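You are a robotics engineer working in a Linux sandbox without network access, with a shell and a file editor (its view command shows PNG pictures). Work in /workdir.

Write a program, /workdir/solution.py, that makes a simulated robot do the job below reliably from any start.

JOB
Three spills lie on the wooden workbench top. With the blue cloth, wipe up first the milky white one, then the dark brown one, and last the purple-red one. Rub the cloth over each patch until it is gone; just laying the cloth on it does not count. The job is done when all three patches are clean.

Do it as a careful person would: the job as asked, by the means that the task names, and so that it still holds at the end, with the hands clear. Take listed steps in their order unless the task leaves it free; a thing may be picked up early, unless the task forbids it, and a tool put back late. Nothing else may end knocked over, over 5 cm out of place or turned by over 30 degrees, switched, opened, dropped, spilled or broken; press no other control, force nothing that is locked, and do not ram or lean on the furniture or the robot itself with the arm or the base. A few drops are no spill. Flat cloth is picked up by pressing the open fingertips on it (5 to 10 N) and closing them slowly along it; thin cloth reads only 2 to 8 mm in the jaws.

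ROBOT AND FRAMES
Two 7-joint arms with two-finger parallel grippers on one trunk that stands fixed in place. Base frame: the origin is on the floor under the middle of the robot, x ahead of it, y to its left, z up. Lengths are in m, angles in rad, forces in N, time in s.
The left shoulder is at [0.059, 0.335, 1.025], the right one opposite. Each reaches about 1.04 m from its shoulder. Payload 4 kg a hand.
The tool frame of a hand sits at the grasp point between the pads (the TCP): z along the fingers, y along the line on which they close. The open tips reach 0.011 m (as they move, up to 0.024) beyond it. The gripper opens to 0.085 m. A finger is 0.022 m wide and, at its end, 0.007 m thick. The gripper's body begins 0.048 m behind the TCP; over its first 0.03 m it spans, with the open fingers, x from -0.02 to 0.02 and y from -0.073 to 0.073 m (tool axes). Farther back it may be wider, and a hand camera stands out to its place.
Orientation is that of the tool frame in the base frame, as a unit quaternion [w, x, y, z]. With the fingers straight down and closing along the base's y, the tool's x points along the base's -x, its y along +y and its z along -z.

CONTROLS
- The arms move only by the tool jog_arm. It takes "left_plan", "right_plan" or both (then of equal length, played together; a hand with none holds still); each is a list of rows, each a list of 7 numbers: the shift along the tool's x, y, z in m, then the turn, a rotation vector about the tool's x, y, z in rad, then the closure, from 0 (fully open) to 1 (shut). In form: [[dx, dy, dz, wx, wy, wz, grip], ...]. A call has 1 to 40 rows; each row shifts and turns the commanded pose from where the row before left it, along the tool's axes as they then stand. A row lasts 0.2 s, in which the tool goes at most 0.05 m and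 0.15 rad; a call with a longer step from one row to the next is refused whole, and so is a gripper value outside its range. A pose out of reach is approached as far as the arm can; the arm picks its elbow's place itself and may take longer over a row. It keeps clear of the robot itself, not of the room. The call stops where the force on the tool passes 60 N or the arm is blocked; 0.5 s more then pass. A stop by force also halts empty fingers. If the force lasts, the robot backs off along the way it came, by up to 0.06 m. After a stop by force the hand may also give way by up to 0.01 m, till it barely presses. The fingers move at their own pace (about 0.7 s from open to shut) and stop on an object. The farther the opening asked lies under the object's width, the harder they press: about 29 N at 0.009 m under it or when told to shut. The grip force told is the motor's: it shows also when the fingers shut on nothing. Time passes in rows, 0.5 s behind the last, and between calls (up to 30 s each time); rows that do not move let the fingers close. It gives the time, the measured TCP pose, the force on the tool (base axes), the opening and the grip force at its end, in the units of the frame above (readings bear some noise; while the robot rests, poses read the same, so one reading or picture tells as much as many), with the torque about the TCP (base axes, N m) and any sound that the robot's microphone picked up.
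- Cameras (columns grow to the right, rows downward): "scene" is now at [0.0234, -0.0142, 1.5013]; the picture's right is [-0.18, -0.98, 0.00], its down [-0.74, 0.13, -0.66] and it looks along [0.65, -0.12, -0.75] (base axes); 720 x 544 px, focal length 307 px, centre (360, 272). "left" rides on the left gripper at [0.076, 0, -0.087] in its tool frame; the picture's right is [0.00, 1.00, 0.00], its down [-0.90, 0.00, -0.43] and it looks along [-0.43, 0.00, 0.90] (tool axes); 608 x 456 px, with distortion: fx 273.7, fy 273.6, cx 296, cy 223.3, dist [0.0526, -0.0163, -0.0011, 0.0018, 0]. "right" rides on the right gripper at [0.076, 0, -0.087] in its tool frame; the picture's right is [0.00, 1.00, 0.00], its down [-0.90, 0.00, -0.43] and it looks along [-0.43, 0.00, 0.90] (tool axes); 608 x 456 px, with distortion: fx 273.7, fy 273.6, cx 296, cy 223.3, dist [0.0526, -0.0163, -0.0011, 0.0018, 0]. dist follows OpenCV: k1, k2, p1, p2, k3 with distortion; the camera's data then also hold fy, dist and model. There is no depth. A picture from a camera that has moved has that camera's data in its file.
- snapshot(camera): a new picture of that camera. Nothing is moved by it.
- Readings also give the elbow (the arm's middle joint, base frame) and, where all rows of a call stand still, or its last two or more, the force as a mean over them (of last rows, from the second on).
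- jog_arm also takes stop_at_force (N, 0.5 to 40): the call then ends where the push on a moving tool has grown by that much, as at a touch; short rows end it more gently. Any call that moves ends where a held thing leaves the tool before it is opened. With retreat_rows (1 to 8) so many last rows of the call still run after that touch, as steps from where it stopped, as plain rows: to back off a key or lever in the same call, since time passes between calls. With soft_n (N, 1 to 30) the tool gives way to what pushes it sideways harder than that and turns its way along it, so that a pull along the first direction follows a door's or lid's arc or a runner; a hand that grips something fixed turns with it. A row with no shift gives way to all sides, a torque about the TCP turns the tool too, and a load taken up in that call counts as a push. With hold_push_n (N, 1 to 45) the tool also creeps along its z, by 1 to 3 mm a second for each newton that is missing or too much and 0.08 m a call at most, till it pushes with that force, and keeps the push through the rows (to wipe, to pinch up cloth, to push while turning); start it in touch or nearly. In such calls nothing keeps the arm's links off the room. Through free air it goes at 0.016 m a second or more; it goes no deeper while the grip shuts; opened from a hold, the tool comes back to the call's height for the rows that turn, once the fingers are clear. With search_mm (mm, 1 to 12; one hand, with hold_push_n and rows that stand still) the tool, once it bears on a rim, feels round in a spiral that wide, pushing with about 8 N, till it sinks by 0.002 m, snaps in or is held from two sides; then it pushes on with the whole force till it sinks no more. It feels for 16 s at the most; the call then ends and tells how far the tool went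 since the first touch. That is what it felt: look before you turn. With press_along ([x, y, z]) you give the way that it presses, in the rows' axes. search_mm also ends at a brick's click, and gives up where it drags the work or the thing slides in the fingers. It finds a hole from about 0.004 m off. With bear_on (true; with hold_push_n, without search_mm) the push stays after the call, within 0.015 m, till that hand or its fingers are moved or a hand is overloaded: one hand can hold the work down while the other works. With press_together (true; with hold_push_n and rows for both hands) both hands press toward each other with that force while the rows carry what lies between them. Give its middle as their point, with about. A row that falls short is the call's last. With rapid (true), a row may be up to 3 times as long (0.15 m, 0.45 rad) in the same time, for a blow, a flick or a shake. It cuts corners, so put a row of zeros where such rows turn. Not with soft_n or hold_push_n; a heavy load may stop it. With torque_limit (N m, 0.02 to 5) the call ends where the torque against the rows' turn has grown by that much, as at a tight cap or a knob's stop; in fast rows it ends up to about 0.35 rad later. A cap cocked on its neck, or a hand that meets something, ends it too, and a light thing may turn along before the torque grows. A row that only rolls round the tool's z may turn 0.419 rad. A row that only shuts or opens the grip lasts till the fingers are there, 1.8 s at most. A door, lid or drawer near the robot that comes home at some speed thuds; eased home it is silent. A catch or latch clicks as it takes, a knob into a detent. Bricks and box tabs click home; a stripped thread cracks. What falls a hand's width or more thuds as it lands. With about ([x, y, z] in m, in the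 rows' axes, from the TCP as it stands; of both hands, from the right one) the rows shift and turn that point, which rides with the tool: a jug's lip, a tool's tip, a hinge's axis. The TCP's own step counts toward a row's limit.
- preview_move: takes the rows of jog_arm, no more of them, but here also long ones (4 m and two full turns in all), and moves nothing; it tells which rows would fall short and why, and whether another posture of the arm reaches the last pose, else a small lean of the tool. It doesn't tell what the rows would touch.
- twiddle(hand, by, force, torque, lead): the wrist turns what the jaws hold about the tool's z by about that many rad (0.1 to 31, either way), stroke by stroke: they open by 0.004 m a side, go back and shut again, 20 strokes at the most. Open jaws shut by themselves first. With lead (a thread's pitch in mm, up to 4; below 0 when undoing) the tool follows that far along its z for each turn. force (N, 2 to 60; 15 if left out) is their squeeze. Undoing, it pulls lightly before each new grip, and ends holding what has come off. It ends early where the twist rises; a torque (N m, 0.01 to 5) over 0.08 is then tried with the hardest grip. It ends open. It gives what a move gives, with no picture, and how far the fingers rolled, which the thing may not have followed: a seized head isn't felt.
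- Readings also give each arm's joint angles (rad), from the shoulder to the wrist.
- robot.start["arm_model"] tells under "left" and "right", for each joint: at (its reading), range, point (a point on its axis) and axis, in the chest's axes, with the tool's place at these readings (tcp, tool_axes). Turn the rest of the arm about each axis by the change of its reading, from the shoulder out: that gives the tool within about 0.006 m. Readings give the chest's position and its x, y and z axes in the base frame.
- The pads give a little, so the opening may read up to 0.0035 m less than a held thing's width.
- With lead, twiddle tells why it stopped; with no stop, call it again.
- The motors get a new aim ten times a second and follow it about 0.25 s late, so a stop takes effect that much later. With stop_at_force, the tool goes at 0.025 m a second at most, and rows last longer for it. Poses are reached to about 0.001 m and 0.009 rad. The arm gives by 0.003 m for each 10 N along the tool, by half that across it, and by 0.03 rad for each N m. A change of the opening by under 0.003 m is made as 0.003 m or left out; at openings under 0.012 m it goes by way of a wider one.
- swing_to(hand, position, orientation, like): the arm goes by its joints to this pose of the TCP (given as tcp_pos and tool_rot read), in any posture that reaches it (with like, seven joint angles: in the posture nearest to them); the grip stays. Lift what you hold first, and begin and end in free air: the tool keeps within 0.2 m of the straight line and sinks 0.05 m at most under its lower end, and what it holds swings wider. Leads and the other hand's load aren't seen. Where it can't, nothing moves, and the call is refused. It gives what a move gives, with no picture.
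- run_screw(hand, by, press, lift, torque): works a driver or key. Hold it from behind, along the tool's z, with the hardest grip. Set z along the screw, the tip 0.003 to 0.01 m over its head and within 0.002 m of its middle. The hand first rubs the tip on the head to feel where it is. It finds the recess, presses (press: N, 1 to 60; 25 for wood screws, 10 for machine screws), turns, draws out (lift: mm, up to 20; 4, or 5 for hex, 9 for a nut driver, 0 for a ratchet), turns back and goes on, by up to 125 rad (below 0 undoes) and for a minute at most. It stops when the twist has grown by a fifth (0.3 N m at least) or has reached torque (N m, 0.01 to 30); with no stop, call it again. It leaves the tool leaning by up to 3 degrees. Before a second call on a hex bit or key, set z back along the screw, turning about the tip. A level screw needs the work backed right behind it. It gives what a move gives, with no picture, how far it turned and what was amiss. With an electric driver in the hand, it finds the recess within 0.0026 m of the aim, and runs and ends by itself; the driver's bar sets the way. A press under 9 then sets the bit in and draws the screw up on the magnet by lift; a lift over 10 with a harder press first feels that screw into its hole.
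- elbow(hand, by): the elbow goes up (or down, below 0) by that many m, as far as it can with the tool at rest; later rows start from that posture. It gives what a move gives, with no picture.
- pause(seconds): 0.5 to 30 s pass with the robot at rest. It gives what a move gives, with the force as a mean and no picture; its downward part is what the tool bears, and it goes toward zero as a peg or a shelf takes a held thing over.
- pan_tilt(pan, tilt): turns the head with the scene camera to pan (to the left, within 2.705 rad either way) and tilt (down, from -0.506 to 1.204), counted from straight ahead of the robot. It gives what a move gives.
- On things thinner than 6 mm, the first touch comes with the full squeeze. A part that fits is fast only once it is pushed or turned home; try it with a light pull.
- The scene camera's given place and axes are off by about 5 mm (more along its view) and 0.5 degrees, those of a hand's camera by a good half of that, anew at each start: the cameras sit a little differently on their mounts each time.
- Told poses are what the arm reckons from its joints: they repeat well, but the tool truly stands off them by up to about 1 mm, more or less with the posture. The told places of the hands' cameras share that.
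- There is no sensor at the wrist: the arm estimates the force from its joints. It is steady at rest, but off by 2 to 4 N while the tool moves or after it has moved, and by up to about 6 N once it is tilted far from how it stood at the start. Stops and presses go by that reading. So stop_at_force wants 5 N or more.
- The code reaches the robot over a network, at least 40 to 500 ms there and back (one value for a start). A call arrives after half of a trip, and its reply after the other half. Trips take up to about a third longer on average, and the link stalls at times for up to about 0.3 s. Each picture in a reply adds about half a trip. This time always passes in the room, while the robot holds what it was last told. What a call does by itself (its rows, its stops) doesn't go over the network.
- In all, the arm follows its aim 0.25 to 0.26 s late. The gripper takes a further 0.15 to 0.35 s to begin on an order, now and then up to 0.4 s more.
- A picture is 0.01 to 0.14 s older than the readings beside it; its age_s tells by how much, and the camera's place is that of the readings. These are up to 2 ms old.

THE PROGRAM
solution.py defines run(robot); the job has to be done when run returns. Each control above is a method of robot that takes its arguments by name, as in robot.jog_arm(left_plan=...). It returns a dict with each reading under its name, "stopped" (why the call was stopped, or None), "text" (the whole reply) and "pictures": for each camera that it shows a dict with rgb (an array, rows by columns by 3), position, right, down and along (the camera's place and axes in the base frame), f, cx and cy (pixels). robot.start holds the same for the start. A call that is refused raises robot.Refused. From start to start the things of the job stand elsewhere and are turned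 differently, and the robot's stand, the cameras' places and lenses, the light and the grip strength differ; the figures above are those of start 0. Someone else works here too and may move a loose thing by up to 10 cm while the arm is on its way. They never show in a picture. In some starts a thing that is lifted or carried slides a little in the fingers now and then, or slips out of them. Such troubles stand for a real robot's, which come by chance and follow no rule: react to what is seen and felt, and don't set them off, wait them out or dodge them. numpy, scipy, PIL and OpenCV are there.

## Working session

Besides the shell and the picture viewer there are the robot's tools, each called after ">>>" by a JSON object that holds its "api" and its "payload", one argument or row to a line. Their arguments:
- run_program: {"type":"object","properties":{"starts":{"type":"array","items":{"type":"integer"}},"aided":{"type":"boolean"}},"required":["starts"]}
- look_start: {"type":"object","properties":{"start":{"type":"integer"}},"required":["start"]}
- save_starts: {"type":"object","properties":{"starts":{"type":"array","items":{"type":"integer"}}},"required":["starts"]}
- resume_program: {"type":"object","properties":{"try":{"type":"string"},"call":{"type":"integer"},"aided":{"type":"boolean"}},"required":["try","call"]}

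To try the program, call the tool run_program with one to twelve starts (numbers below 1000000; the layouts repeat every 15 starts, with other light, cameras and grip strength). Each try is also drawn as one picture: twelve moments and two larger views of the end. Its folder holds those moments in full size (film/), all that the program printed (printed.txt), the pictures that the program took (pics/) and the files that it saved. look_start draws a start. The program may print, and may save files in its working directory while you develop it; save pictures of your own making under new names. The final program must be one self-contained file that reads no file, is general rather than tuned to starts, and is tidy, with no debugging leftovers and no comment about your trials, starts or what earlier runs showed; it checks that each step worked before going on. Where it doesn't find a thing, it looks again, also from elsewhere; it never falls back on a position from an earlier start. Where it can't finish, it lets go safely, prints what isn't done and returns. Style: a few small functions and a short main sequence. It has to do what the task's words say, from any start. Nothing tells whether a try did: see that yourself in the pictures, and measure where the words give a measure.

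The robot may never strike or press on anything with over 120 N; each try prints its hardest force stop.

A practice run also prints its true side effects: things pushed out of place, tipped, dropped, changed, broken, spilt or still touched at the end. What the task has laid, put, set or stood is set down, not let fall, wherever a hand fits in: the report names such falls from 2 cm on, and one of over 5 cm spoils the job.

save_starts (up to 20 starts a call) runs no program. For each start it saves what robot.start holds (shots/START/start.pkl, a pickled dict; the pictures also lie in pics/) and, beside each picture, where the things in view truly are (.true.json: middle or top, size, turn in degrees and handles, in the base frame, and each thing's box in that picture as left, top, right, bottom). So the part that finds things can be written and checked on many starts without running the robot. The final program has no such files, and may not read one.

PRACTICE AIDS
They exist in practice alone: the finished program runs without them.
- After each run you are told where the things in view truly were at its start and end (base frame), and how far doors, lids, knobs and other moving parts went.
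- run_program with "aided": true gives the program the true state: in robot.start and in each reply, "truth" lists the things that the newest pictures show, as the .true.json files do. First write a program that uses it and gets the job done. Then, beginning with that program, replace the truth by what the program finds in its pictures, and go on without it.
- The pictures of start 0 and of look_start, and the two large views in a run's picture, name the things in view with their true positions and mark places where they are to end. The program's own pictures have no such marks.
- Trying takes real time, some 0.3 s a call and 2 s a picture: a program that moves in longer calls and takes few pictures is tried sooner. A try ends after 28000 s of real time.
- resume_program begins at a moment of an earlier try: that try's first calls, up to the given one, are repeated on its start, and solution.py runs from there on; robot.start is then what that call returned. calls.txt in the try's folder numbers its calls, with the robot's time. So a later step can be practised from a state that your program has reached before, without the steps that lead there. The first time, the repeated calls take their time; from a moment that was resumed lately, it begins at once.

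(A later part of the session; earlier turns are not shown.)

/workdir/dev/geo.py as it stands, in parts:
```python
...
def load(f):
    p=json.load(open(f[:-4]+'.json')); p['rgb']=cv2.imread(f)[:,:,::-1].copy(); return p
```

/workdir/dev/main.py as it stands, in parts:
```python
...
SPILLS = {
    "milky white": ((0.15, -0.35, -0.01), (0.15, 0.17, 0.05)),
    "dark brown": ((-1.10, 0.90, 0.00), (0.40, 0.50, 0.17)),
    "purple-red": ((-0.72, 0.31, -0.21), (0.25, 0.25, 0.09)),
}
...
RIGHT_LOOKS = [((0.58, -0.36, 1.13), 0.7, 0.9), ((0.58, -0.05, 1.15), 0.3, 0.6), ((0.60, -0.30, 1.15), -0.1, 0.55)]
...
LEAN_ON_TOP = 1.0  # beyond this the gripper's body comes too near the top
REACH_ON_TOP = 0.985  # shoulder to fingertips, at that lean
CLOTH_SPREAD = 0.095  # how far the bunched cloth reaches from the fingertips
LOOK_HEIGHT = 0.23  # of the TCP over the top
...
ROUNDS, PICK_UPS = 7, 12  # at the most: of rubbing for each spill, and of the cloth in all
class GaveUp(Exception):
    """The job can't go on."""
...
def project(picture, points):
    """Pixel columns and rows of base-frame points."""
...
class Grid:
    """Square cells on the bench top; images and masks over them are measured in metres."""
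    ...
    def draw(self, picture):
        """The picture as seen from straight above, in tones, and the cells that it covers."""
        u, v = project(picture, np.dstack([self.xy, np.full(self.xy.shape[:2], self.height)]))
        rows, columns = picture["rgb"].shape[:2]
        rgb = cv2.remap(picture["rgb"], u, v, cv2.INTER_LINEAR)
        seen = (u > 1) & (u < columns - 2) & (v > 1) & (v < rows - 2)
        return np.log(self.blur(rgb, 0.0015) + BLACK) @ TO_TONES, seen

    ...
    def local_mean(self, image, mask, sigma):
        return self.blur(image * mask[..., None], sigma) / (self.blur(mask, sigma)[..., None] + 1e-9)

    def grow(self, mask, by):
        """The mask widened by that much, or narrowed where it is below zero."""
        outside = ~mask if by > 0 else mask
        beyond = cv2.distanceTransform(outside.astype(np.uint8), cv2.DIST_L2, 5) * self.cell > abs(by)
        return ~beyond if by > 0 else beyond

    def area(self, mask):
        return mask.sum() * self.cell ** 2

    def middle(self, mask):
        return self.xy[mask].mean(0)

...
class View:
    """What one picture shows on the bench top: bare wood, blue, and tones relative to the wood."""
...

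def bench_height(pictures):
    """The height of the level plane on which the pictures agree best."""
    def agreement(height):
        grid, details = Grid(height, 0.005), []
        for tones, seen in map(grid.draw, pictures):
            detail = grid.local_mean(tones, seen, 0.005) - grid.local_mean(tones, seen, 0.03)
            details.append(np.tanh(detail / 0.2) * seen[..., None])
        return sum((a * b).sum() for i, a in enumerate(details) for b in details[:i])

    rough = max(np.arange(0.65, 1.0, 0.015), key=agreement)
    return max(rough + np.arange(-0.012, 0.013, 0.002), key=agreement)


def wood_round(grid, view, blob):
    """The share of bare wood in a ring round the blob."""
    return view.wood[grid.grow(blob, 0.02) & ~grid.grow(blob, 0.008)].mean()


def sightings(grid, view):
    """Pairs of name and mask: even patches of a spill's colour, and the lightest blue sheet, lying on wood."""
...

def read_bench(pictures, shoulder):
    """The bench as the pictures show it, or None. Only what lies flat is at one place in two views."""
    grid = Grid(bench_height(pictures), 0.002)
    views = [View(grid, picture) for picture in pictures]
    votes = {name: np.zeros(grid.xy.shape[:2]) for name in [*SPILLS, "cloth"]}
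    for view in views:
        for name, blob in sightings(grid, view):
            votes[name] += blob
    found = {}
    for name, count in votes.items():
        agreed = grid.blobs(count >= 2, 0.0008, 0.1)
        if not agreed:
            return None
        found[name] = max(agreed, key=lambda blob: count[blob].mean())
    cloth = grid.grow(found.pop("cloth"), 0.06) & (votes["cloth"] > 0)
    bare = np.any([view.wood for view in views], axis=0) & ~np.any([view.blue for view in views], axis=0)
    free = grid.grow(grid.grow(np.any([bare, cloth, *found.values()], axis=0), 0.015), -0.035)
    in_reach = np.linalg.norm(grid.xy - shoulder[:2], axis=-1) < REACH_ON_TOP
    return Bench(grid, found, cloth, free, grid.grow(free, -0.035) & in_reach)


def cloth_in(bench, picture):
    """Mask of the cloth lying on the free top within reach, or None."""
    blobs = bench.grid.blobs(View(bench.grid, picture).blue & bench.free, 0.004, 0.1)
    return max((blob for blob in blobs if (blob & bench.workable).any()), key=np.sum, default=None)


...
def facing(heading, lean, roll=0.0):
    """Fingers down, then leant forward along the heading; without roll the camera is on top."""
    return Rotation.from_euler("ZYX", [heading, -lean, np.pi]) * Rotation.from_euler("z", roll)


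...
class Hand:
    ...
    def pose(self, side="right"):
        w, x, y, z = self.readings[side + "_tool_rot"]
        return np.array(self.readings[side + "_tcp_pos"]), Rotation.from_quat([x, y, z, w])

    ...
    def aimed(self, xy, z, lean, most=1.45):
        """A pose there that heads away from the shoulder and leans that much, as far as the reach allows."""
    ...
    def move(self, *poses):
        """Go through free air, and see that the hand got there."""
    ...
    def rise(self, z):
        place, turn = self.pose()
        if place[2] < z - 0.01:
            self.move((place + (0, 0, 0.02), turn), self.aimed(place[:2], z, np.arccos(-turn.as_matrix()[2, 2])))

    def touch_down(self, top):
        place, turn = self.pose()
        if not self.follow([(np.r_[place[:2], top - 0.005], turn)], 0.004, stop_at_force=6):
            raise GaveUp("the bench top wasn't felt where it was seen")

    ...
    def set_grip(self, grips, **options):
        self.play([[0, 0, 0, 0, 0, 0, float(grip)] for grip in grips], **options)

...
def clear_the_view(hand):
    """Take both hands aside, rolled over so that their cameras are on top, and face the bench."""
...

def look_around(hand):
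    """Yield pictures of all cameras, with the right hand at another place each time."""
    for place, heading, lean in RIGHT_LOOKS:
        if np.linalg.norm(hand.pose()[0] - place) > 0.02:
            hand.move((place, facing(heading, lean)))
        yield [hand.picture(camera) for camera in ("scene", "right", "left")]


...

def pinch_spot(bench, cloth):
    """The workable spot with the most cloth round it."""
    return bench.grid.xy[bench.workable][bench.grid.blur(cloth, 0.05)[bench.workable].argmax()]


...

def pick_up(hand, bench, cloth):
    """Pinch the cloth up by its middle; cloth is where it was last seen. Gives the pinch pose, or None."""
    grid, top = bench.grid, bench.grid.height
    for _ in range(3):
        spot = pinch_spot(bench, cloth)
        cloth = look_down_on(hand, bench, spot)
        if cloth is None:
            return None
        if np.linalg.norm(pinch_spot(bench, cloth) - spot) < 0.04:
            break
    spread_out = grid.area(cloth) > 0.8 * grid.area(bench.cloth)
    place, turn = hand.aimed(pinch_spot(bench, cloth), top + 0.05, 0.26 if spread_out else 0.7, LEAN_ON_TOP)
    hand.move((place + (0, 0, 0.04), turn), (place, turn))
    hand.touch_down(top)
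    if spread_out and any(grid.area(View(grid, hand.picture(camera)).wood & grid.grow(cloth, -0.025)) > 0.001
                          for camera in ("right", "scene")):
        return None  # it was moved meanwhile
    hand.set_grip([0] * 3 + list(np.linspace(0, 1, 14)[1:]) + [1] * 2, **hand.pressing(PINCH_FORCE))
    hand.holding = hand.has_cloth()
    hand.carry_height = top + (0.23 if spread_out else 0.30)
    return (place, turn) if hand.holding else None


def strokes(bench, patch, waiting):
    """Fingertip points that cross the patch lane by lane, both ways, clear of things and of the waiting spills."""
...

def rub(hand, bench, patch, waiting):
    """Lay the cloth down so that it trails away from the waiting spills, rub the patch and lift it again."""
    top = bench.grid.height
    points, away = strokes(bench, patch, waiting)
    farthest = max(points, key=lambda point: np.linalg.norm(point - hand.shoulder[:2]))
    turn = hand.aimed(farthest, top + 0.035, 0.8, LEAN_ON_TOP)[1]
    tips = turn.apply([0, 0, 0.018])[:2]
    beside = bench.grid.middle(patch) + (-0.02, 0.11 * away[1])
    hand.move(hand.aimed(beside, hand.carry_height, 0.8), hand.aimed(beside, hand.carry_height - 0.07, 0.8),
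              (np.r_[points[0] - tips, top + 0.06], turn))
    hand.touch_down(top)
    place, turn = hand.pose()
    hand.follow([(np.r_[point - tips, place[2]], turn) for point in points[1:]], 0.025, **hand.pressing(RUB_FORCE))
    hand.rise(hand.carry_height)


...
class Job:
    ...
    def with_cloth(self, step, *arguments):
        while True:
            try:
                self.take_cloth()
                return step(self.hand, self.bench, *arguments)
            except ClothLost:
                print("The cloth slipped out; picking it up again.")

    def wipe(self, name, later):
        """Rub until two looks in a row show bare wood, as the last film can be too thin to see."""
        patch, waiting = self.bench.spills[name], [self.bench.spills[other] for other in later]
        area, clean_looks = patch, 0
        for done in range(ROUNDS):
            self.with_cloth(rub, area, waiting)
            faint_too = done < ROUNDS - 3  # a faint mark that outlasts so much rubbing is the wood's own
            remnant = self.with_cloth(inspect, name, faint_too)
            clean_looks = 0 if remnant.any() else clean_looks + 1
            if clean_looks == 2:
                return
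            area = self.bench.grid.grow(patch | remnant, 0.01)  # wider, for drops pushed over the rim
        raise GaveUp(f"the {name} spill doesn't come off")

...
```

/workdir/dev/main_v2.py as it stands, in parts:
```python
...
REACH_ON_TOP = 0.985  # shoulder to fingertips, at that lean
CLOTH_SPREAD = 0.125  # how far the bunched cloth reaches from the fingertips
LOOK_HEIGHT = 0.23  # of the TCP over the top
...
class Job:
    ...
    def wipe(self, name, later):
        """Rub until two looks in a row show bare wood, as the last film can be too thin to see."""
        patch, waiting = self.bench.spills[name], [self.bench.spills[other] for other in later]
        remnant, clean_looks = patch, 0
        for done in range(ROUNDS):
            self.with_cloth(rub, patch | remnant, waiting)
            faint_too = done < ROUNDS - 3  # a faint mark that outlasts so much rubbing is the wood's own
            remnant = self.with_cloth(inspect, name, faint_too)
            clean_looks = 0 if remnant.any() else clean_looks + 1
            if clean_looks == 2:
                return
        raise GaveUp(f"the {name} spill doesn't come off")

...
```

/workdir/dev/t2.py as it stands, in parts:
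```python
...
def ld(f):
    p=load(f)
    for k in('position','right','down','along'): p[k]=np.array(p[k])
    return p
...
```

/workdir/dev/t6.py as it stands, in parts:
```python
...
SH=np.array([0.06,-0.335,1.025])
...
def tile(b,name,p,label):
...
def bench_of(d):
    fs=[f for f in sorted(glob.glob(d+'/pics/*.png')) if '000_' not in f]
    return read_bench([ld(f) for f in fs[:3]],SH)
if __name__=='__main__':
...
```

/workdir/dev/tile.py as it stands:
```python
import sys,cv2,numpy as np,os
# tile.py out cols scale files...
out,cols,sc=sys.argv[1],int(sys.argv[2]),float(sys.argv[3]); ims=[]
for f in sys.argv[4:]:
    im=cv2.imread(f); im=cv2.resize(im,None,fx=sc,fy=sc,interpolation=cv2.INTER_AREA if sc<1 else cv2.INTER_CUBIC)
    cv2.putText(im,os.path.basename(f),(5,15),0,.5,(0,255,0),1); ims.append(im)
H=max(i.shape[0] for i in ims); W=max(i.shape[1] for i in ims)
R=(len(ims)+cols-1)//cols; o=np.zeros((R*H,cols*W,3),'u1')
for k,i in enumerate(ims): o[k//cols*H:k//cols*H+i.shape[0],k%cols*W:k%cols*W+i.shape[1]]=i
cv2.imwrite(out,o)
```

>>> {"api": "run_program", "payload": {
  "starts": [1005,2017,3003,4508],
  "aided": true
}}

```text
start 1005: the program ran to its end; ended at 193 s after 158 calls; force stops 0; side effects: rag was laid on the spill, not wiped over it; picture: runs/013_start1005/film.png
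truly, at the start (base frame, m): microfibre cloth middle [0.792, -0.372, 0.883], its own corners [[0.669, -0.246, 0.883], [0.665, -0.485, 0.883], [0.906, -0.492, 0.883], [0.911, -0.253, 0.883]], 100% lying open
truly, at the end (base frame, m): microfibre cloth middle [0.792, -0.373, 0.883], its own corners [[0.67, -0.249, 0.883], [0.667, -0.488, 0.883], [0.905, -0.492, 0.883], [0.91, -0.254, 0.883]], 100% lying open; sanding block middle [0.828, -0.59, 0.895], turned -20.0 degrees; sponge middle [1.0, -0.48, 0.896]; kitchen scale tare button middle [1.002, -0.225, 0.899], slid to -0.0 (shut 0.0, open 0.002); vice screw bar middle [0.558, 0.67, 0.926], turned to -0.0 degrees (shut 0.0, open 200.0); vice jaw middle [0.633, 0.67, 0.95], slid to -0.0 (shut 0.0, open 0.08); measuring jug middle [1.128, -0.39, 0.952], turned -60.0 degrees; right workbench drawer middle [0.858, -0.272, 0.741], slid to 0.0 (shut 0.0, open 0.385); kitchen scale middle [1.088, -0.17, 0.889], turned -90.0 degrees; small spray bottle middle [1.128, -0.59, 0.992], turned -120.0 degrees
truly, parts that move: vice screw bar turns from 0 (shut) to 200 (open) degrees: -0 at the start, -0 to -0 on the way, -0 at the end; vice jaw slides from 0 (shut) to 80 (open) mm: -0 at the start, -0 to -0 on the way, -0 at the end; kitchen scale tare button slides from 0 (shut) to 2 (open) mm: -0 at the start, -0 to -0 on the way, -0 at the end; right workbench drawer slides from 0 (shut) to 385 (open) mm: 0 at the start, 0 to 0 on the way, 0 at the end; small spray bottle trigger turns from 0 (shut) to 20 (open) degrees: -0 at the start, -0 to -0 on the way, -0 at the end; bucket handle turns from 93 (shut) to -93 (open) degrees: 93 at the start, 93 to 93 on the way, 93 at the end
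0.075
Stopped: the cloth doesn't stay in the fingers. Not done: wiping up the milky white spill, wiping up the dark brown spill, wiping up the purple-red spill.

start 2017: the program ran to its end; ended at 145 s after 64 calls; force stops 0; side effects: none; picture: runs/013_start2017/film.png
truly, at the start (base frame, m): microfibre cloth middle [0.692, -0.322, 0.883], its own corners [[0.569, -0.196, 0.883], [0.565, -0.435, 0.883], [0.806, -0.442, 0.883], [0.811, -0.203, 0.883]], 100% lying open
truly, at the end (base frame, m): microfibre cloth middle [0.69, -0.332, 0.898], its own corners [[0.67, -0.365, 0.883], [0.689, -0.387, 0.884], [0.718, -0.345, 0.883], [0.782, -0.283, 0.887]], 30% lying open; sanding block middle [0.728, -0.54, 0.895], turned -20.0 degrees; vice jaw middle [0.533, 0.72, 0.95], slid to -0.0 (shut 0.0, open 0.08); vice screw bar middle [0.458, 0.72, 0.926], turned to -0.0 degrees (shut 0.0, open 200.0); sponge middle [0.926, -0.45, 0.896]; kitchen scale tare button middle [0.928, -0.195, 0.899], slid to -0.0 (shut 0.0, open 0.002); right workbench drawer middle [0.758, -0.222, 0.741], slid to 0.0 (shut 0.0, open 0.385)
truly, parts that move: right workbench drawer slides from 0 (shut) to 385 (open) mm: 0 at the start, 0 to 0 on the way, 0 at the end; vice jaw slides from 0 (shut) to 80 (open) mm: -0 at the start, -0 to -0 on the way, -0 at the end; vice screw bar turns from 0 (shut) to 200 (open) degrees: -0 at the start, -0 to -0 on the way, -0 at the end; kitchen scale tare button slides from 0 (shut) to 2 (open) mm: -0 at the start, -0 to -0 on the way, -0 at the end; bucket handle turns from 93 (shut) to -93 (open) degrees: 93 at the start, 93 to 93 on the way, 93 at the end; bottom tool chest drawer slides from 0 (shut) to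 215 (open) mm: 0 at the start, 0 to 0 on the way, -0 at the end; third tool chest drawer slides from 0 (shut) to 215 (open) mm: 0 at the start, 0 to 0 on the way, 0 at the end; second tool chest drawer slides from 0 (shut) to 215 (open) mm: 0 at the start, 0 to 0 on the way, -0 at the end
0.075
milky white remnant cm2 0.0 t 54.1
milky white remnant cm2 0.0 t 82.1
The milky white spill is gone.
dark brown remnant cm2 0.0 t 103.3
dark brown remnant cm2 0.0 t 128.1
The dark brown spill is gone.
Stopped: experiment over. Not done: wiping up the purple-red spill.

start 3003: the program ran to its end; ended at 148 s after 62 calls; force stops 0; side effects: none; picture: runs/013_start3003/film.png
truly, at the start (base frame, m): microfibre cloth middle [0.692, -0.422, 0.883], its own corners [[0.569, -0.296, 0.883], [0.565, -0.535, 0.883], [0.806, -0.542, 0.883], [0.811, -0.303, 0.883]], 100% lying open
truly, at the end (base frame, m): microfibre cloth middle [0.685, -0.438, 0.902], its own corners [[0.652, -0.413, 0.882], [0.675, -0.417, 0.882], [0.769, -0.442, 0.883], [0.73, -0.426, 0.882]], 24% lying open; vice jaw middle [0.533, 0.62, 0.95], slid to -0.0 (shut 0.0, open 0.08); vice screw bar middle [0.458, 0.62, 0.926], turned to -0.0 degrees (shut 0.0, open 200.0); sanding block middle [0.728, -0.64, 0.895], turned -20.0 degrees; kitchen scale tare button middle [0.902, -0.345, 0.899], slid to -0.0 (shut 0.0, open 0.002); sponge middle [0.9, -0.6, 0.896]; right workbench drawer middle [0.758, -0.322, 0.741], slid to 0.0 (shut 0.0, open 0.385)
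truly, parts that move: vice jaw slides from 0 (shut) to 80 (open) mm: -0 at the start, -0 to -0 on the way, -0 at the end; vice screw bar turns from 0 (shut) to 200 (open) degrees: -0 at the start, -0 to -0 on the way, -0 at the end; right workbench drawer slides from 0 (shut) to 385 (open) mm: 0 at the start, 0 to 0 on the way, 0 at the end; kitchen scale tare button slides from 0 (shut) to 2 (open) mm: -0 at the start, -0 to -0 on the way, -0 at the end; bucket handle turns from 93 (shut) to -93 (open) degrees: 93 at the start, 93 to 93 on the way, 93 at the end; small spray bottle trigger turns from 0 (shut) to 20 (open) degrees: -0 at the start, -0 to -0 on the way, -0 at the end; bottom tool chest drawer slides from 0 (shut) to 215 (open) mm: 0 at the start, 0 to 0 on the way, 0 at the end; third tool chest drawer slides from 0 (shut) to 215 (open) mm: 0 at the start, 0 to 0 on the way, 0 at the end
0.095
milky white remnant cm2 0.0 t 55.4
milky white remnant cm2 0.0 t 81.5
The milky white spill is gone.
dark brown remnant cm2 0.0 t 103.6
dark brown remnant cm2 0.0 t 129.8
The dark brown spill is gone.
Stopped: experiment over. Not done: wiping up the purple-red spill.

start 4508: the program ran to its end; ended at 163 s after 63 calls; force stops 0; side effects: none; picture: runs/013_start4508/film.png
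truly, at the start (base frame, m): microfibre cloth middle [0.742, -0.422, 0.883], its own corners [[0.619, -0.296, 0.883], [0.615, -0.535, 0.883], [0.856, -0.542, 0.883], [0.861, -0.303, 0.883]], 100% lying open
truly, at the end (base frame, m): microfibre cloth middle [0.738, -0.418, 0.9], its own corners [[0.715, -0.401, 0.882], [0.718, -0.39, 0.885], [0.841, -0.429, 0.883], [0.778, -0.373, 0.883]], 26% lying open; vice screw bar middle [0.508, 0.62, 0.926], turned to -0.0 degrees (shut 0.0, open 200.0); vice jaw middle [0.583, 0.62, 0.95], slid to -0.0 (shut 0.0, open 0.08); sanding block middle [0.778, -0.64, 0.895], turned -20.0 degrees; sponge middle [0.95, -0.505, 0.896]; kitchen scale tare button middle [0.952, -0.25, 0.899], slid to -0.0 (shut 0.0, open 0.002); right workbench drawer middle [0.808, -0.322, 0.741], slid to 0.0 (shut 0.0, open 0.385); measuring jug middle [1.078, -0.415, 0.952], turned -60.0 degrees
truly, parts that move: vice screw bar turns from 0 (shut) to 200 (open) degrees: -0 at the start, -0 to -0 on the way, -0 at the end; vice jaw slides from 0 (shut) to 80 (open) mm: -0 at the start, -0 to -0 on the way, -0 at the end; kitchen scale tare button slides from 0 (shut) to 2 (open) mm: -0 at the start, -0 to -0 on the way, -0 at the end; right workbench drawer slides from 0 (shut) to 385 (open) mm: 0 at the start, 0 to 0 on the way, 0 at the end; bucket handle turns from 93 (shut) to -93 (open) degrees: 93 at the start, 93 to 93 on the way, 93 at the end; bottom tool chest drawer slides from 0 (shut) to 215 (open) mm: 0 at the start, 0 to 0 on the way, 0 at the end; third tool chest drawer slides from 0 (shut) to 215 (open) mm: 0 at the start, 0 to 0 on the way, 0 at the end; second tool chest drawer slides from 0 (shut) to 215 (open) mm: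 0 at the start, 0 to 0 on the way, 0 at the end
0.095
milky white remnant cm2 0.0 t 55.4
milky white remnant cm2 0.0 t 87.1
The milky white spill is gone.
dark brown remnant cm2 0.0 t 113.1
dark brown remnant cm2 0.0 t 142.6
The dark brown spill is gone.
Stopped: experiment over. Not done: wiping up the purple-red spill.
```

```bash
cd /workdir && cp dev/main_v2.py solution.py; grep -v "^   snap" runs/013_start1005/log.txt | cut -c1-170 | sed -n 1,16p; sed -n 1,24p runs/013_start1005/calls.txt | tr '\n' ';'; ls runs/013_start1005/pics/*.png | sed -n 4,14p; python dev/tile.py dev/o.png 3 0.8 $(ls runs/013_start1005/pics/*.png | sed -n 7,9p) $(ls runs/012_start1005/pics/*.png | sed -n 7,9p)
```

```text
4.8 jog_arm 21 [] [0.5795, -0.3605, 1.1304] F [0.4, 0.8, -1.9] w 0.0852 q [-0.81, 0.237, -0.375, 1.712, -0.894, 0.995, 1.593] []
6.0 pan_tilt 0 ['pan', 'tilt'] [0.5795, -0.3601, 1.1305] F [0.6, 0.9, -2.1] w 0.0852 q [-0.81, 0.237, -0.375, 1.712, -0.894, 0.995, 1.593] []
10.1 jog_arm 7 [] [0.753, -0.3818, 1.1039] F [0.1, -0.2, 0.0] w 0.0852 q [0.14, 0.644, 0.511, 0.908, -0.394, 1.211, 0.201] []
11.5 jog_arm 1 [] [0.7115, -0.3743, 1.1057] F [0.5, -0.5, -1.2] w 0.0852 q [0.206, 0.525, 0.522, 1.112, -0.346, 1.121, 0.216] []
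13.6 jog_arm 5 [] [0.7926, -0.3734, 0.925] F [0.1, -0.3, -1.1] w 0.0852 q [0.084, 0.969, 0.442, 0.766, -0.405, 1.208, 0.175] []
16.3 jog_arm 14 ['stop_at_force'] [0.7938, -0.3732, 0.8958] F [0.1, 0.5, 2.3] w 0.0852 q [0.096, 0.993, 0.456, 0.817, -0.431, 1.141, 0.197] ["stopped in row 10 (right han
18.8 jog_arm 6 [] [0.7934, -0.3744, 1.1034] F [0.5, -0.4, -1.2] w 0.0852 q [0.08, 0.757, 0.454, 0.686, -0.389, 1.286, 0.161] []
21.2 jog_arm 7 [] [0.5794, -0.3592, 1.1295] F [1.5, 0.1, 0.1] w 0.0852 q [-0.906, 0.248, -0.499, 1.721, -0.867, 0.956, 1.578] []
24.2 jog_arm 7 [] [0.7653, -0.3905, 1.1061] F [-0.6, 0.4, -0.5] w 0.0852 q [0.084, 0.679, 0.443, 0.822, -0.353, 1.243, 0.175] []
25.6 jog_arm 2 [] [0.7111, -0.3755, 1.1042] F [1.5, 0.5, -1.2] w 0.0852 q [0.169, 0.517, 0.45, 1.117, -0.3, 1.105, 0.183] []
27.6 jog_arm 5 [] [0.7946, -0.3742, 0.9261] F [-0.2, -0.3, -0.2] w 0.0852 q [0.063, 0.97, 0.384, 0.747, -0.351, 1.21, 0.152] []
30.5 jog_arm 15 ['stop_at_force'] [0.7941, -0.3742, 0.8961] F [-1.2, 0.3, 1.0] w 0.0852 q [0.079, 0.986, 0.403, 0.82, -0.38, 1.127, 0.178] ["stopped in row 11 (right hand
33.0 jog_arm 6 [] [0.7945, -0.3745, 1.1033] F [-0.4, -0.6, -1.0] w 0.0852 q [0.068, 0.757, 0.407, 0.677, -0.34, 1.285, 0.136] []
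35.4 jog_arm 7 [] [0.5797, -0.3605, 1.1293] F [1.5, -0.1, -0.7] w 0.0852 q [-1.028, 0.279, -0.658, 1.717, -0.82, 0.925, 1.55] []
38.4 jog_arm 7 [] [0.7663, -0.3901, 1.1057] F [-1.2, -0.5, -1.1] w 0.0852 q [0.044, 0.682, 0.344, 0.798, -0.272, 1.25, 0.131] []
40.0 jog_arm 2 [] [0.7117, -0.3763, 1.1037] F [1.2, -0.4, -1.7] w 0.0852 q [0.106, 0.51, 0.34, 1.115, -0.234, 1.093, 0.159] []
1 4.8 s jog_arm;2 6.0 s pan_tilt;3 6.2 s snapshot;4 6.4 s snapshot;5 6.7 s snapshot;6 10.1 s jog_arm;7 10.3 s snapshot;8 11.5 s jog_arm;9 11.6 s snapshot;10 13.6 s jog_arm;11 16.3 s jog_arm;12 16.4 s snapshot;13 16.8 s snapshot;14 18.8 s jog_arm;15 21.2 s jog_arm;16 21.3 s snapshot;17 21.6 s snapshot;18 21.8 s snapshot;19 24.2 s jog_arm;20 24.4 s snapshot;21 25.6 s jog_arm;22 25.8 s snapshot;23 27.6 s jog_arm;24 30.5 s jog_arm;runs/013_start1005/pics/004_scene.png
runs/013_start1005/pics/005_right.png
runs/013_start1005/pics/006_left.png
runs/013_start1005/pics/008_right.png
runs/013_start1005/pics/011_right.png
runs/013_start1005/pics/014_right.png
runs/013_start1005/pics/015_scene.png
runs/013_start1005/pics/018_scene.png
runs/013_start1005/pics/019_right.png
runs/013_start1005/pics/020_left.png
runs/013_start1005/pics/022_right.png
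```

View /workdir/dev/o.png

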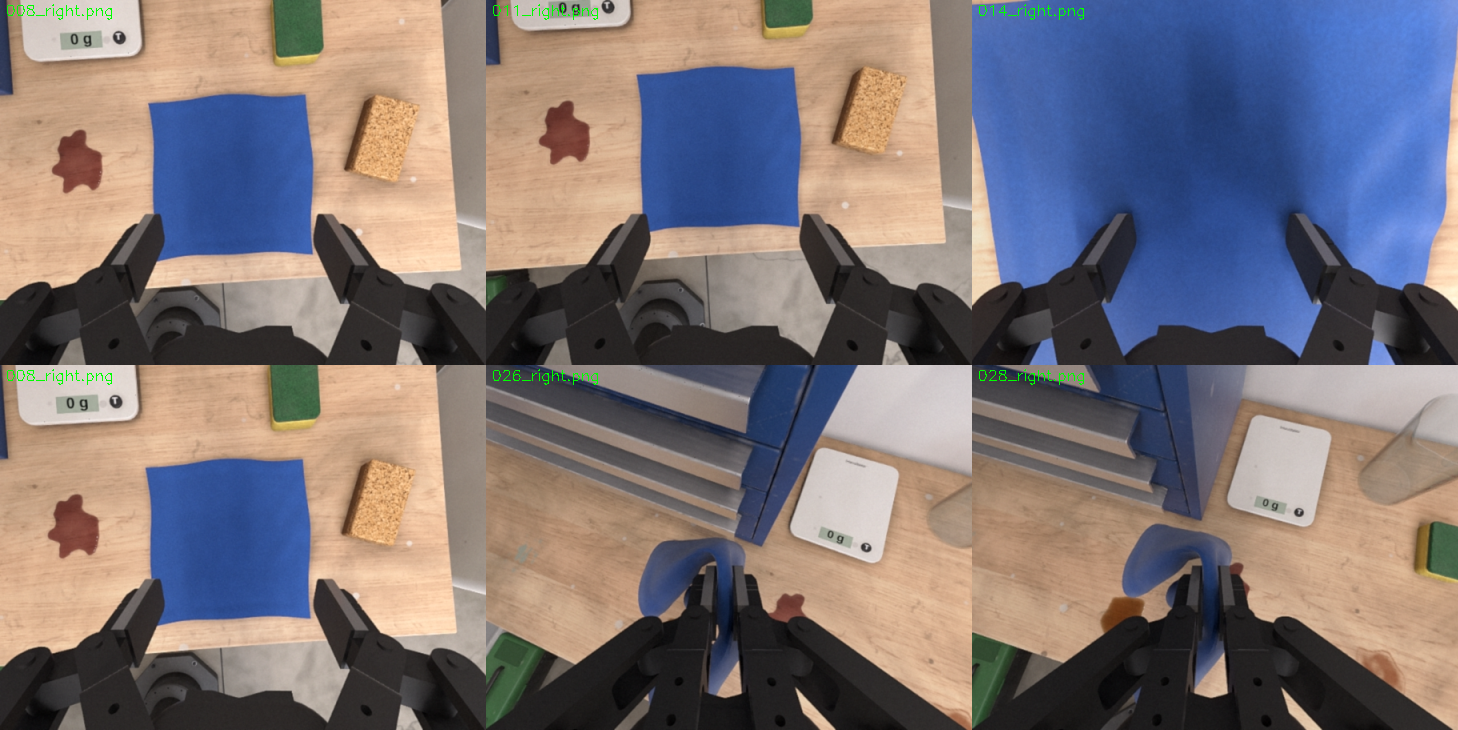

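```bash
cd /workdir && cat > dev/t12.py <<'E'
import sys; sys.path.insert(0,'dev')
from t6 import *
rows=[]
for d,extra in (('runs/013_start1005','015_scene'),('runs/012_start1005','028_right')):
    b=bench_of(d); g=b.grid
    fs=[f for f in sorted(glob.glob(d+'/pics/*.png')) if '000_' not in f]
    cl=cloth_in(b,ld(fs[3])); print(d,g.height,g.area(b.cloth),g.area(cl),g.middle(b.cloth),[np.round(g.middle(m),3) for m in b.spills.values()])
    ims=[];ims2=[]
    for f in fs[:3]+[d+'/pics/'+extra+'.png']:
        p=ld(f)
        u,v=project(p,np.dstack([g.xy,np.full(g.xy.shape[:2],g.height)]))
        o=cv2.remap(p['rgb'],u,v,cv2.INTER_LINEAR); V=View(g,p); print(f,V.usual,g.area(V.wood&g.grow(cl,-0.025))*1e4)
        e=b.cloth&~g.grow(b.cloth,-0.003)
        m=np.zeros_like(o); m[V.seen]=60; m[V.wood]=(200,160,100); m[V.blue]=(0,0,255); m[e]=(255,0,0)
        ims.append(o[::-1,::-1][:260,170:650]); ims2.append(m[::-1,::-1][:260,170:650])
    rows+=[np.hstack(ims),np.hstack(ims2)]
cv2.imwrite('dev/o.png',cv2.resize(np.vstack(rows),None,fx=.85,fy=.85,interpolation=cv2.INTER_AREA)[:,:,::-1])
E
python dev/t12.py
```

```text
runs/013_start1005 0.8750000000000002 0.073132 0.059219999999999995 [ 0.83 -0.38] [array([0.83, 0.19]), array([0.72, 0.03]), array([ 0.83, -0.14])]
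runs/013_start1005/pics/004_scene.png [5.1  0.43 0.02] 31.76
runs/013_start1005/pics/005_right.png [ 5.13  0.39 -0.  ] 0.0
runs/013_start1005/pics/006_left.png [ 5.1   0.55 -0.01] 0.0
runs/013_start1005/pics/015_scene.png [5.09 0.43 0.02] 30.48
runs/012_start1005 0.8750000000000002 0.073044 0.055543999999999996 [ 0.83 -0.38] [array([0.83, 0.19]), array([0.72, 0.03]), array([ 0.83, -0.14])]
runs/012_start1005/pics/004_scene.png [5.1  0.43 0.02] 21.36
runs/012_start1005/pics/005_right.png [ 5.13  0.39 -0.  ] 0.0
runs/012_start1005/pics/006_left.png [ 5.1   0.54 -0.01] 0.0
runs/012_start1005/pics/028_right.png [ 5.07  0.39 -0.  ] 202.04
```

View /workdir/dev/o.png

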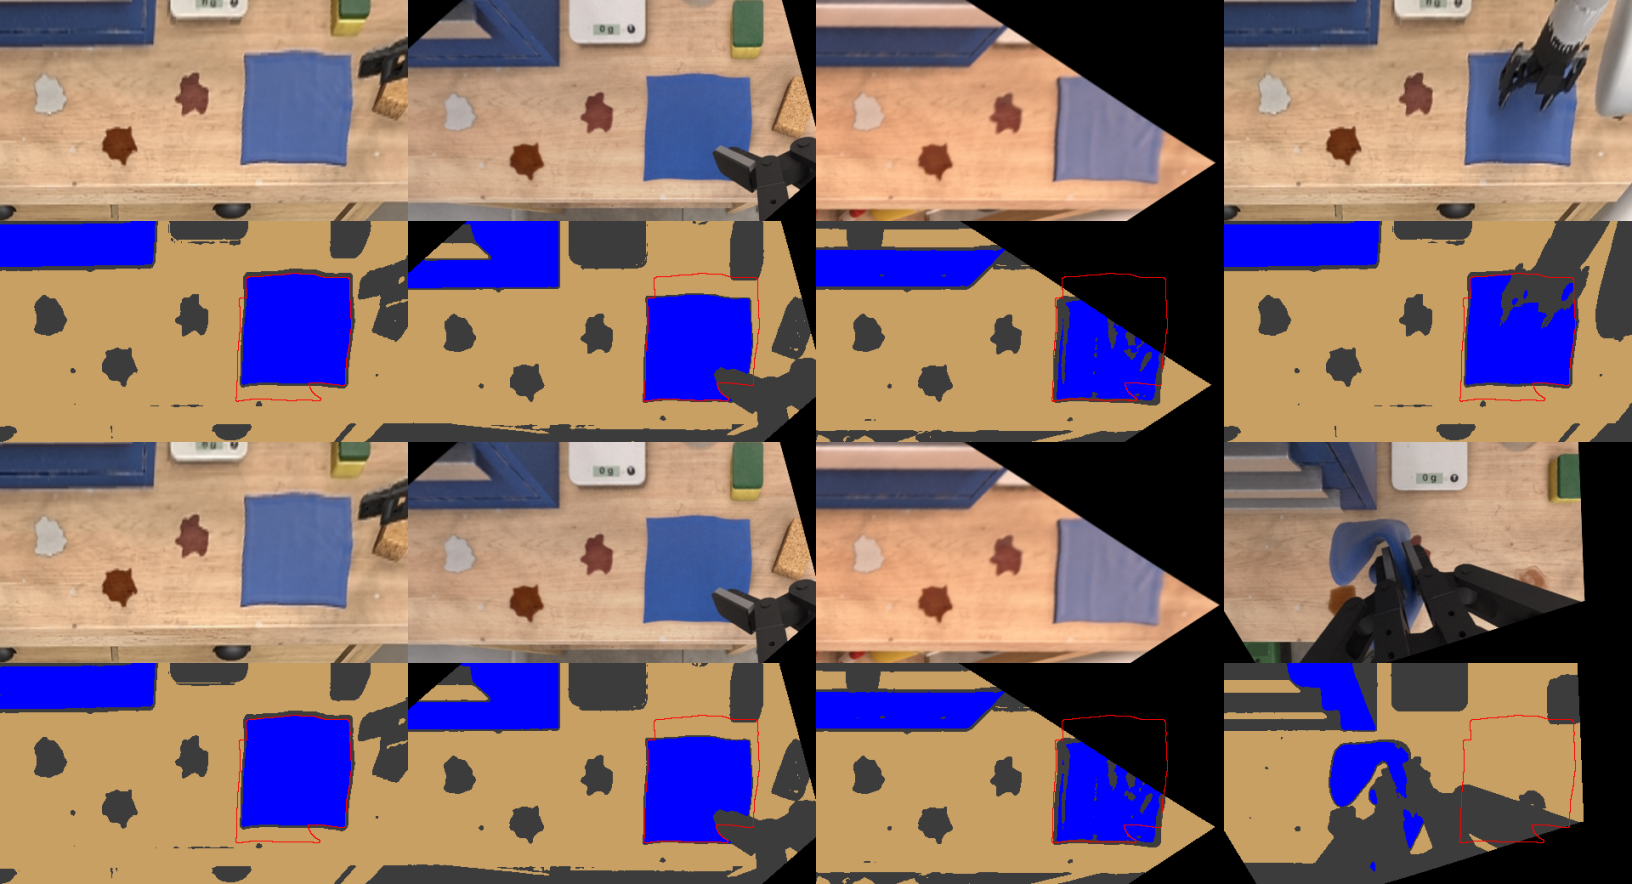

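```bash
cd /workdir && cat > dev/t13.py <<'E'
import sys; sys.path.insert(0,'dev')
from t6 import *
rows=[]
for d in sys.argv[1:]:
    b=bench_of(d); N=list(SPILLS)
    fs=[f for f in sorted(glob.glob(d+'/pics/*.png')) if '000_' not in f]
    L=[f for f in fs if 'left' in f]; R=[fs[fs.index(f)-1] for f in L]
    S=[f for f in fs if 'scene' in f][-1]; R2=fs[fs.index(S)+1]; k=d.split('start')[1]
    T=[(1,L[0],'survey'),(1,L[1],'white1'),(1,L[2],'white2'),(2,fs[1],'survey'),(2,R2,'after brown'),(0,R[2],'white2'),(1,R[3],'brown1'),(1,R[4],'brown2')]
    rows.append(np.hstack([tile(b,N[i],ld(f),k+' '+t) for i,f,t in T]))
cv2.imwrite('dev/o.png',np.vstack(rows)[:,:,::-1])
E
python dev/t13.py runs/013_start2017 runs/013_start3003 runs/013_start4508
```

```text
(no output)
```

View /workdir/dev/o.png

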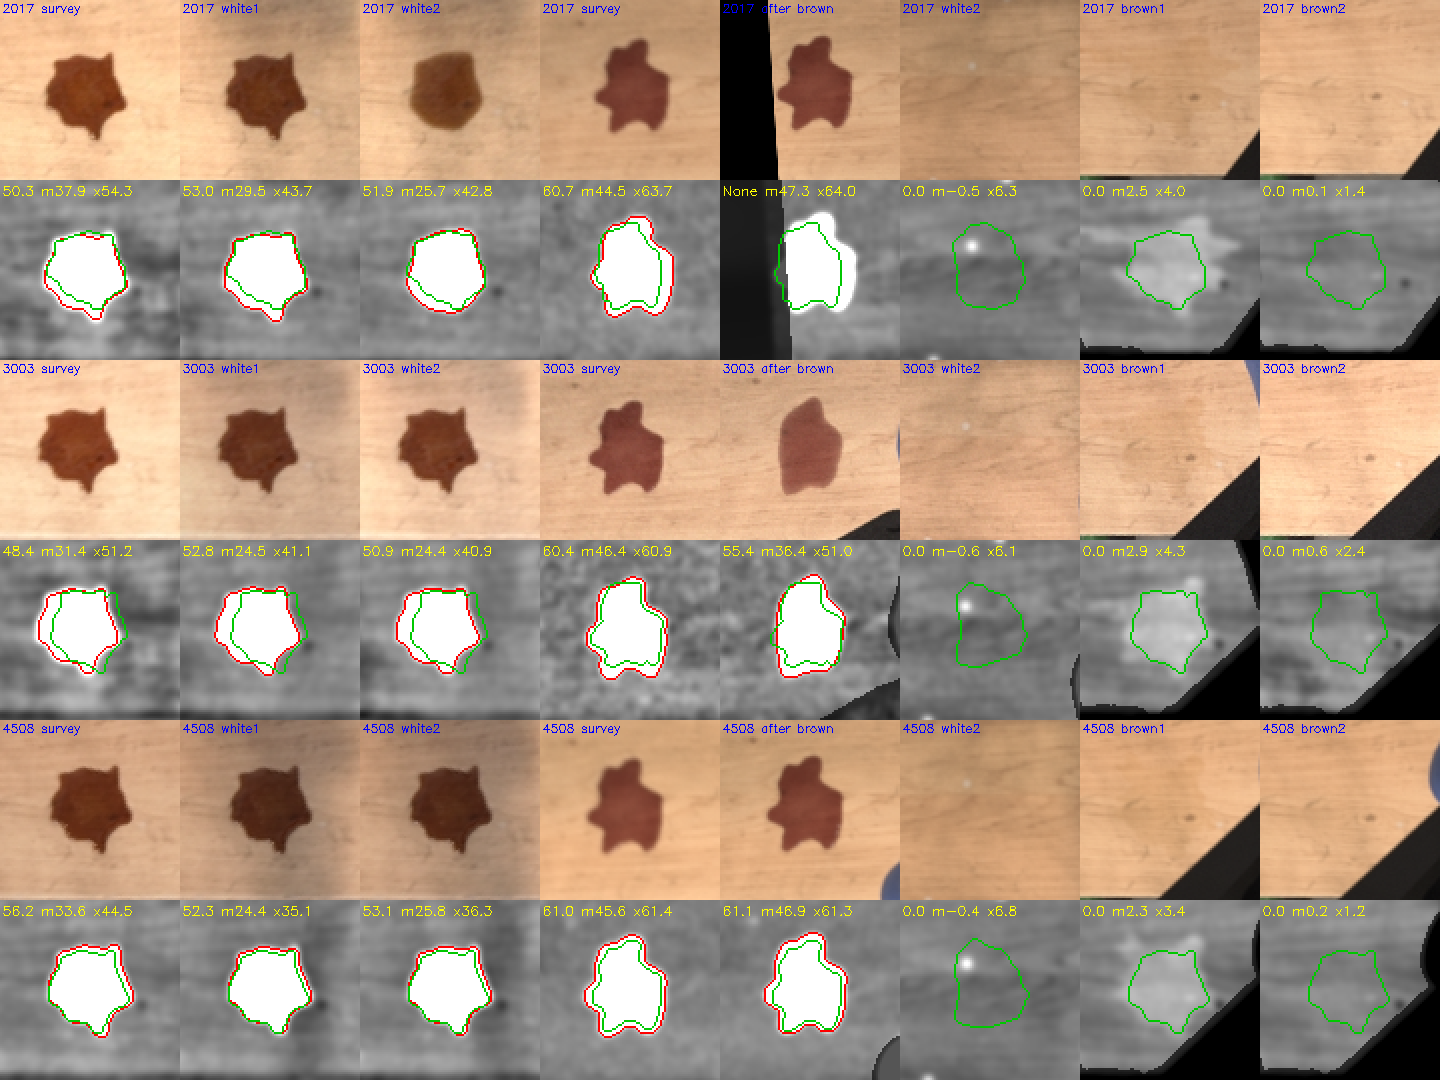

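```bash
cd /workdir && python - <<'E'
s=open('dev/main.py').read()
def rep(a,b):
    global s
    assert s.count(a)==1,(s.count(a),a)
    s=s.replace(a,b)
def between(a,b,new):
    global s
    i=s.index(a); j=s.index(b,i); s=s[:i]+new+s[j:]
rep('CLOTH_SPREAD = 0.095 ','CLOTH_SPREAD = 0.125 ')
between('def bench_height','def wood_round','''def detail(grid, picture):
    """The picture's top view with only its marks and edges left, for matching it with others."""
    tones, seen = grid.draw(picture)
    return np.tanh((grid.local_mean(tones, seen, 0.005) - grid.local_mean(tones, seen, 0.03)) / 0.2) * seen[..., None]


def bench_height(right, left):
    """The height of the level plane on which the hands' pictures agree best."""
    def agreement(height):
        grid = Grid(height, 0.005)
        return (detail(grid, right) * detail(grid, left)).sum()

    rough = max(np.arange(0.65, 1.0, 0.01), key=agreement)
    return max(rough + np.arange(-0.008, 0.009, 0.002), key=agreement)


def aligned(scene, right, left, height):
    """The scene picture, shifted to agree with those of the hands, whose cameras sit truer."""
    grid, most = Grid(height, 0.005), 16
    known = (detail(grid, right) + detail(grid, left))[most:-most, most:-most]
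    match = cv2.matchTemplate(detail(grid, scene), known, cv2.TM_CCORR)
    shift = (np.array(np.unravel_index(match.argmax(), match.shape)) - most) * grid.cell
    return {**scene, "position": scene["position"] - np.r_[shift, 0]}


''')
rep('def read_bench(pictures, shoulder):','def read_bench(scene, right, left, shoulder):')
rep('''    grid = Grid(bench_height(pictures), 0.002)
    views = [View(grid, picture) for picture in pictures]
''','''    grid = Grid(bench_height(right, left), 0.002)
    views = [View(grid, picture) for picture in (aligned(scene, right, left, grid.height), right, left)]
''')
between('    cloth = grid.grow(found.pop("cloth")','    in_reach =','''    bare = np.any([view.wood for view in views], axis=0) & ~np.any([view.blue for view in views], axis=0)
    flat = np.any([bare, *found.values(), grid.grow(found["cloth"], 0.06) & (votes["cloth"] > 0)], axis=0)
    free, cloth = grid.grow(grid.grow(flat, 0.015), -0.035), found.pop("cloth")
''')
between('def look_around','def pinch_spot','''def look_around(hand, cameras):
    """Yield pictures of those cameras, with the right hand at another place each time."""
    for place, heading, lean in RIGHT_LOOKS:
        if np.linalg.norm(hand.pose()[0] - place) > 0.02:
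            hand.move((place, facing(heading, lean)))
        yield [hand.picture(camera) for camera in cameras]


def survey(hand):
    clear_the_view(hand)
    for pictures in look_around(hand, ("scene", "right", "left")):
        bench = read_bench(*pictures, hand.shoulder)
        if bench:
            return bench
    raise GaveUp("the cloth and the three spills weren't all found")


def search_cloth(hand, bench):
    hand.rise(bench.grid.height + LOOK_HEIGHT)
    for pictures in look_around(hand, ("right", "left")):
        for picture in pictures:
            cloth = cloth_in(bench, picture)
            if cloth is not None:
                return cloth
    raise GaveUp("the cloth isn't within reach on the bench top")


''')
rep('''def pick_up(hand, bench, cloth):''','''def uncovered(grid, cloth, picture):
    """Whether the picture shows wood well within the place where the cloth was."""
    return grid.area(View(grid, picture).wood & grid.grow(cloth, -0.025)) > 0.001


def pick_up(hand, bench, cloth):''')
between('    spread_out = grid.area(cloth)','    hand.set_grip([0] * 3','''    spread_out = grid.area(cloth) > 0.8 * grid.area(bench.cloth)
    from_head = View(grid, hand.picture("scene")).blue & grid.grow(cloth, 0.02)
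    place, turn = hand.aimed(pinch_spot(bench, cloth), top + 0.05, 0.26 if spread_out else 0.7, LEAN_ON_TOP)
    hand.move((place + (0, 0, 0.04), turn), (place, turn))
    hand.touch_down(top)
    if spread_out and (uncovered(grid, cloth, hand.picture()) or uncovered(grid, from_head, hand.picture("scene"))):
        return None  # it was moved meanwhile
''')
rep('top - 0.005], turn)], 0.004','top - 0.02], turn)], 0.004')
rep('''def rub(hand, bench, patch, waiting):
''','''def rim_laps(bench, patch):
    """Fingertip points that go twice round the patch's rim, for drops that were pushed over it."""
    angles = np.linspace(0, 2 * np.pi, 10, endpoint=False)
    laps = (bench.grid.xy[bench.grid.grow(patch, by) & bench.workable] for by in (0.015, 0.003))
    return [cells[(cells @ (np.cos(angle), np.sin(angle))).argmax()] for cells in laps for angle in angles]


def rub(hand, bench, patch, waiting, rim_too):
''')
rep('''    points, away = strokes(bench, patch, waiting)
''','''    points, away = strokes(bench, patch, waiting)
    if rim_too:
        points += rim_laps(bench, patch)
''')
rep('''        area, clean_looks = patch, 0
        for done in range(ROUNDS):
            self.with_cloth(rub, area, waiting)
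''','''        remnant, clean_looks = patch, 0
        for done in range(ROUNDS):
            rim_too = done > 0  # on the rim the cloth may brush the next spill, so that comes last
            self.with_cloth(rub, patch | remnant, waiting, rim_too)
''')
rep('''            area = self.bench.grid.grow(patch | remnant, 0.01)  # wider, for drops pushed over the rim
''','')
open('dev/main.py','w').write(s)
E
sed -i 's/read_bench(\[ld(f) for f in fs\[:3\]\],SH)/read_bench(*[ld(f) for f in fs[:3]],SH)/' dev/t6.py
cat > dev/t11.py <<'E'
import sys; sys.path.insert(0,'dev')
from t6 import *
import json
from multiprocessing import Pool
np.set_printoptions(precision=3,suppress=True,linewidth=200)
S=sorted(glob.glob('runs/007_*')+glob.glob('runs/012_*')+glob.glob('runs/010_*'))
def pics(d): return [ld(f) for f in [f for f in sorted(glob.glob(d+'/pics/*.png')) if '000_' not in f][:3]]
def aug(p,r,K,C):
    p=dict(p); x=(p['rgb']/255.).astype('f4')
    if K:
        g=np.exp(r.uniform(-.2,.15)*K+r.uniform(-.05,.05,3)*K); sb=r.uniform(0.01,1.0)*K
        x=cv2.GaussianBlur(x,(0,0),sb)**np.exp(r.uniform(-.08,.08)*K)*g+r.normal(0,r.uniform(0,.012)*K,x.shape)
        p['rgb']=np.clip(x*255,0,255).astype('u1')
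    R=Rotation.from_rotvec(r.normal(0,np.radians(.5)*C,3))
    for k in('right','down','along'): p[k]=R.apply(p[k])
    p['position']=p['position']+r.normal(0,.005*C,3)
    return p
def one(a):
    d,seed,K,C=a; s=int(d.split('start')[1]); r=np.random.default_rng(seed*10000+s); cv2.setNumThreads(1)
    c=np.array(json.load(open(f'shots/{s%15}/pics/000_scene.true.json'))['things'][0]['centre'][:2])
    P=[aug(p,r,K,C*f) for p,f in zip(pics(d),(1,.55,.55))]; b=read_bench(*P,SH)
    if b is None:
        g=Grid(0.881,0.002)
        return s,seed,None,(bench_height(*P[1:]),[[n[:5] for n,_ in sightings(g,View(g,p))] for p in P])
    g=b.grid; e=max(np.linalg.norm(g.middle(m)-c-t) for m,t in zip(b.spills.values(),[(.038,.562),(-.071,.402),(.036,.235)]))
    ar=min(g.area(m) for m in b.spills.values()); wk=min((b.workable&m).sum()/m.sum() for m in b.spills.values())
    sq=(np.abs(g.xy-c)<0.115).all(-1)
    return s,seed,np.array([e,ar*100,g.height-.881,wk,g.area(b.cloth),b.free[sq].mean(),np.linalg.norm(pinch_spot(b,b.cloth)-c)]),0
if __name__=='__main__':
    K,C,n=float(sys.argv[1]),float(sys.argv[2]),int(sys.argv[3])
    with Pool(2) as pool: R=pool.map(one,[(s,k,K,C) for s in S for k in range(n)])
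    A=np.array([r[2] for r in R if r[2] is not None]); print(len(A),len(R),'err area dh workable clotharea free spot'); print(np.percentile(A,[0,5,50,95,100],axis=0))
    for r in R:
        if r[2] is None: print(r)
E
python dev/t11.py 0 0 1; python dev/t11.py 1 1 8
```

```text
20 20 err area dh workable clotharea free spot
[[ 0.001  0.444 -0.005  1.     0.052  1.     0.002]
 [ 0.001  0.45  -0.005  1.     0.053  1.     0.002]
 [ 0.005  0.47   0.001  1.     0.056  1.     0.004]
 [ 0.014  0.482  0.007  1.     0.058  1.     0.01 ]
 [ 0.015  0.484  0.007  1.     0.058  1.     0.021]]
159 160 err area dh workable clotharea free spot
[[ 0.001  0.325 -0.099  0.     0.048  1.     0.   ]
 [ 0.003  0.438 -0.009  0.99   0.051  1.     0.002]
 [ 0.008  0.468  0.001  1.     0.055  1.     0.008]
 [ 0.02   0.489  0.009  1.     0.059  1.     0.015]
 [ 0.155  0.5    0.015  1.     0.079  1.     0.092]]
(23, 2, None, (np.float64(0.7040000000000001), [['dark ', 'purpl', 'milky', 'cloth'], ['dark ', 'purpl', 'milky', 'cloth'], ['dark ', 'purpl', 'milky', 'cloth']]))
```

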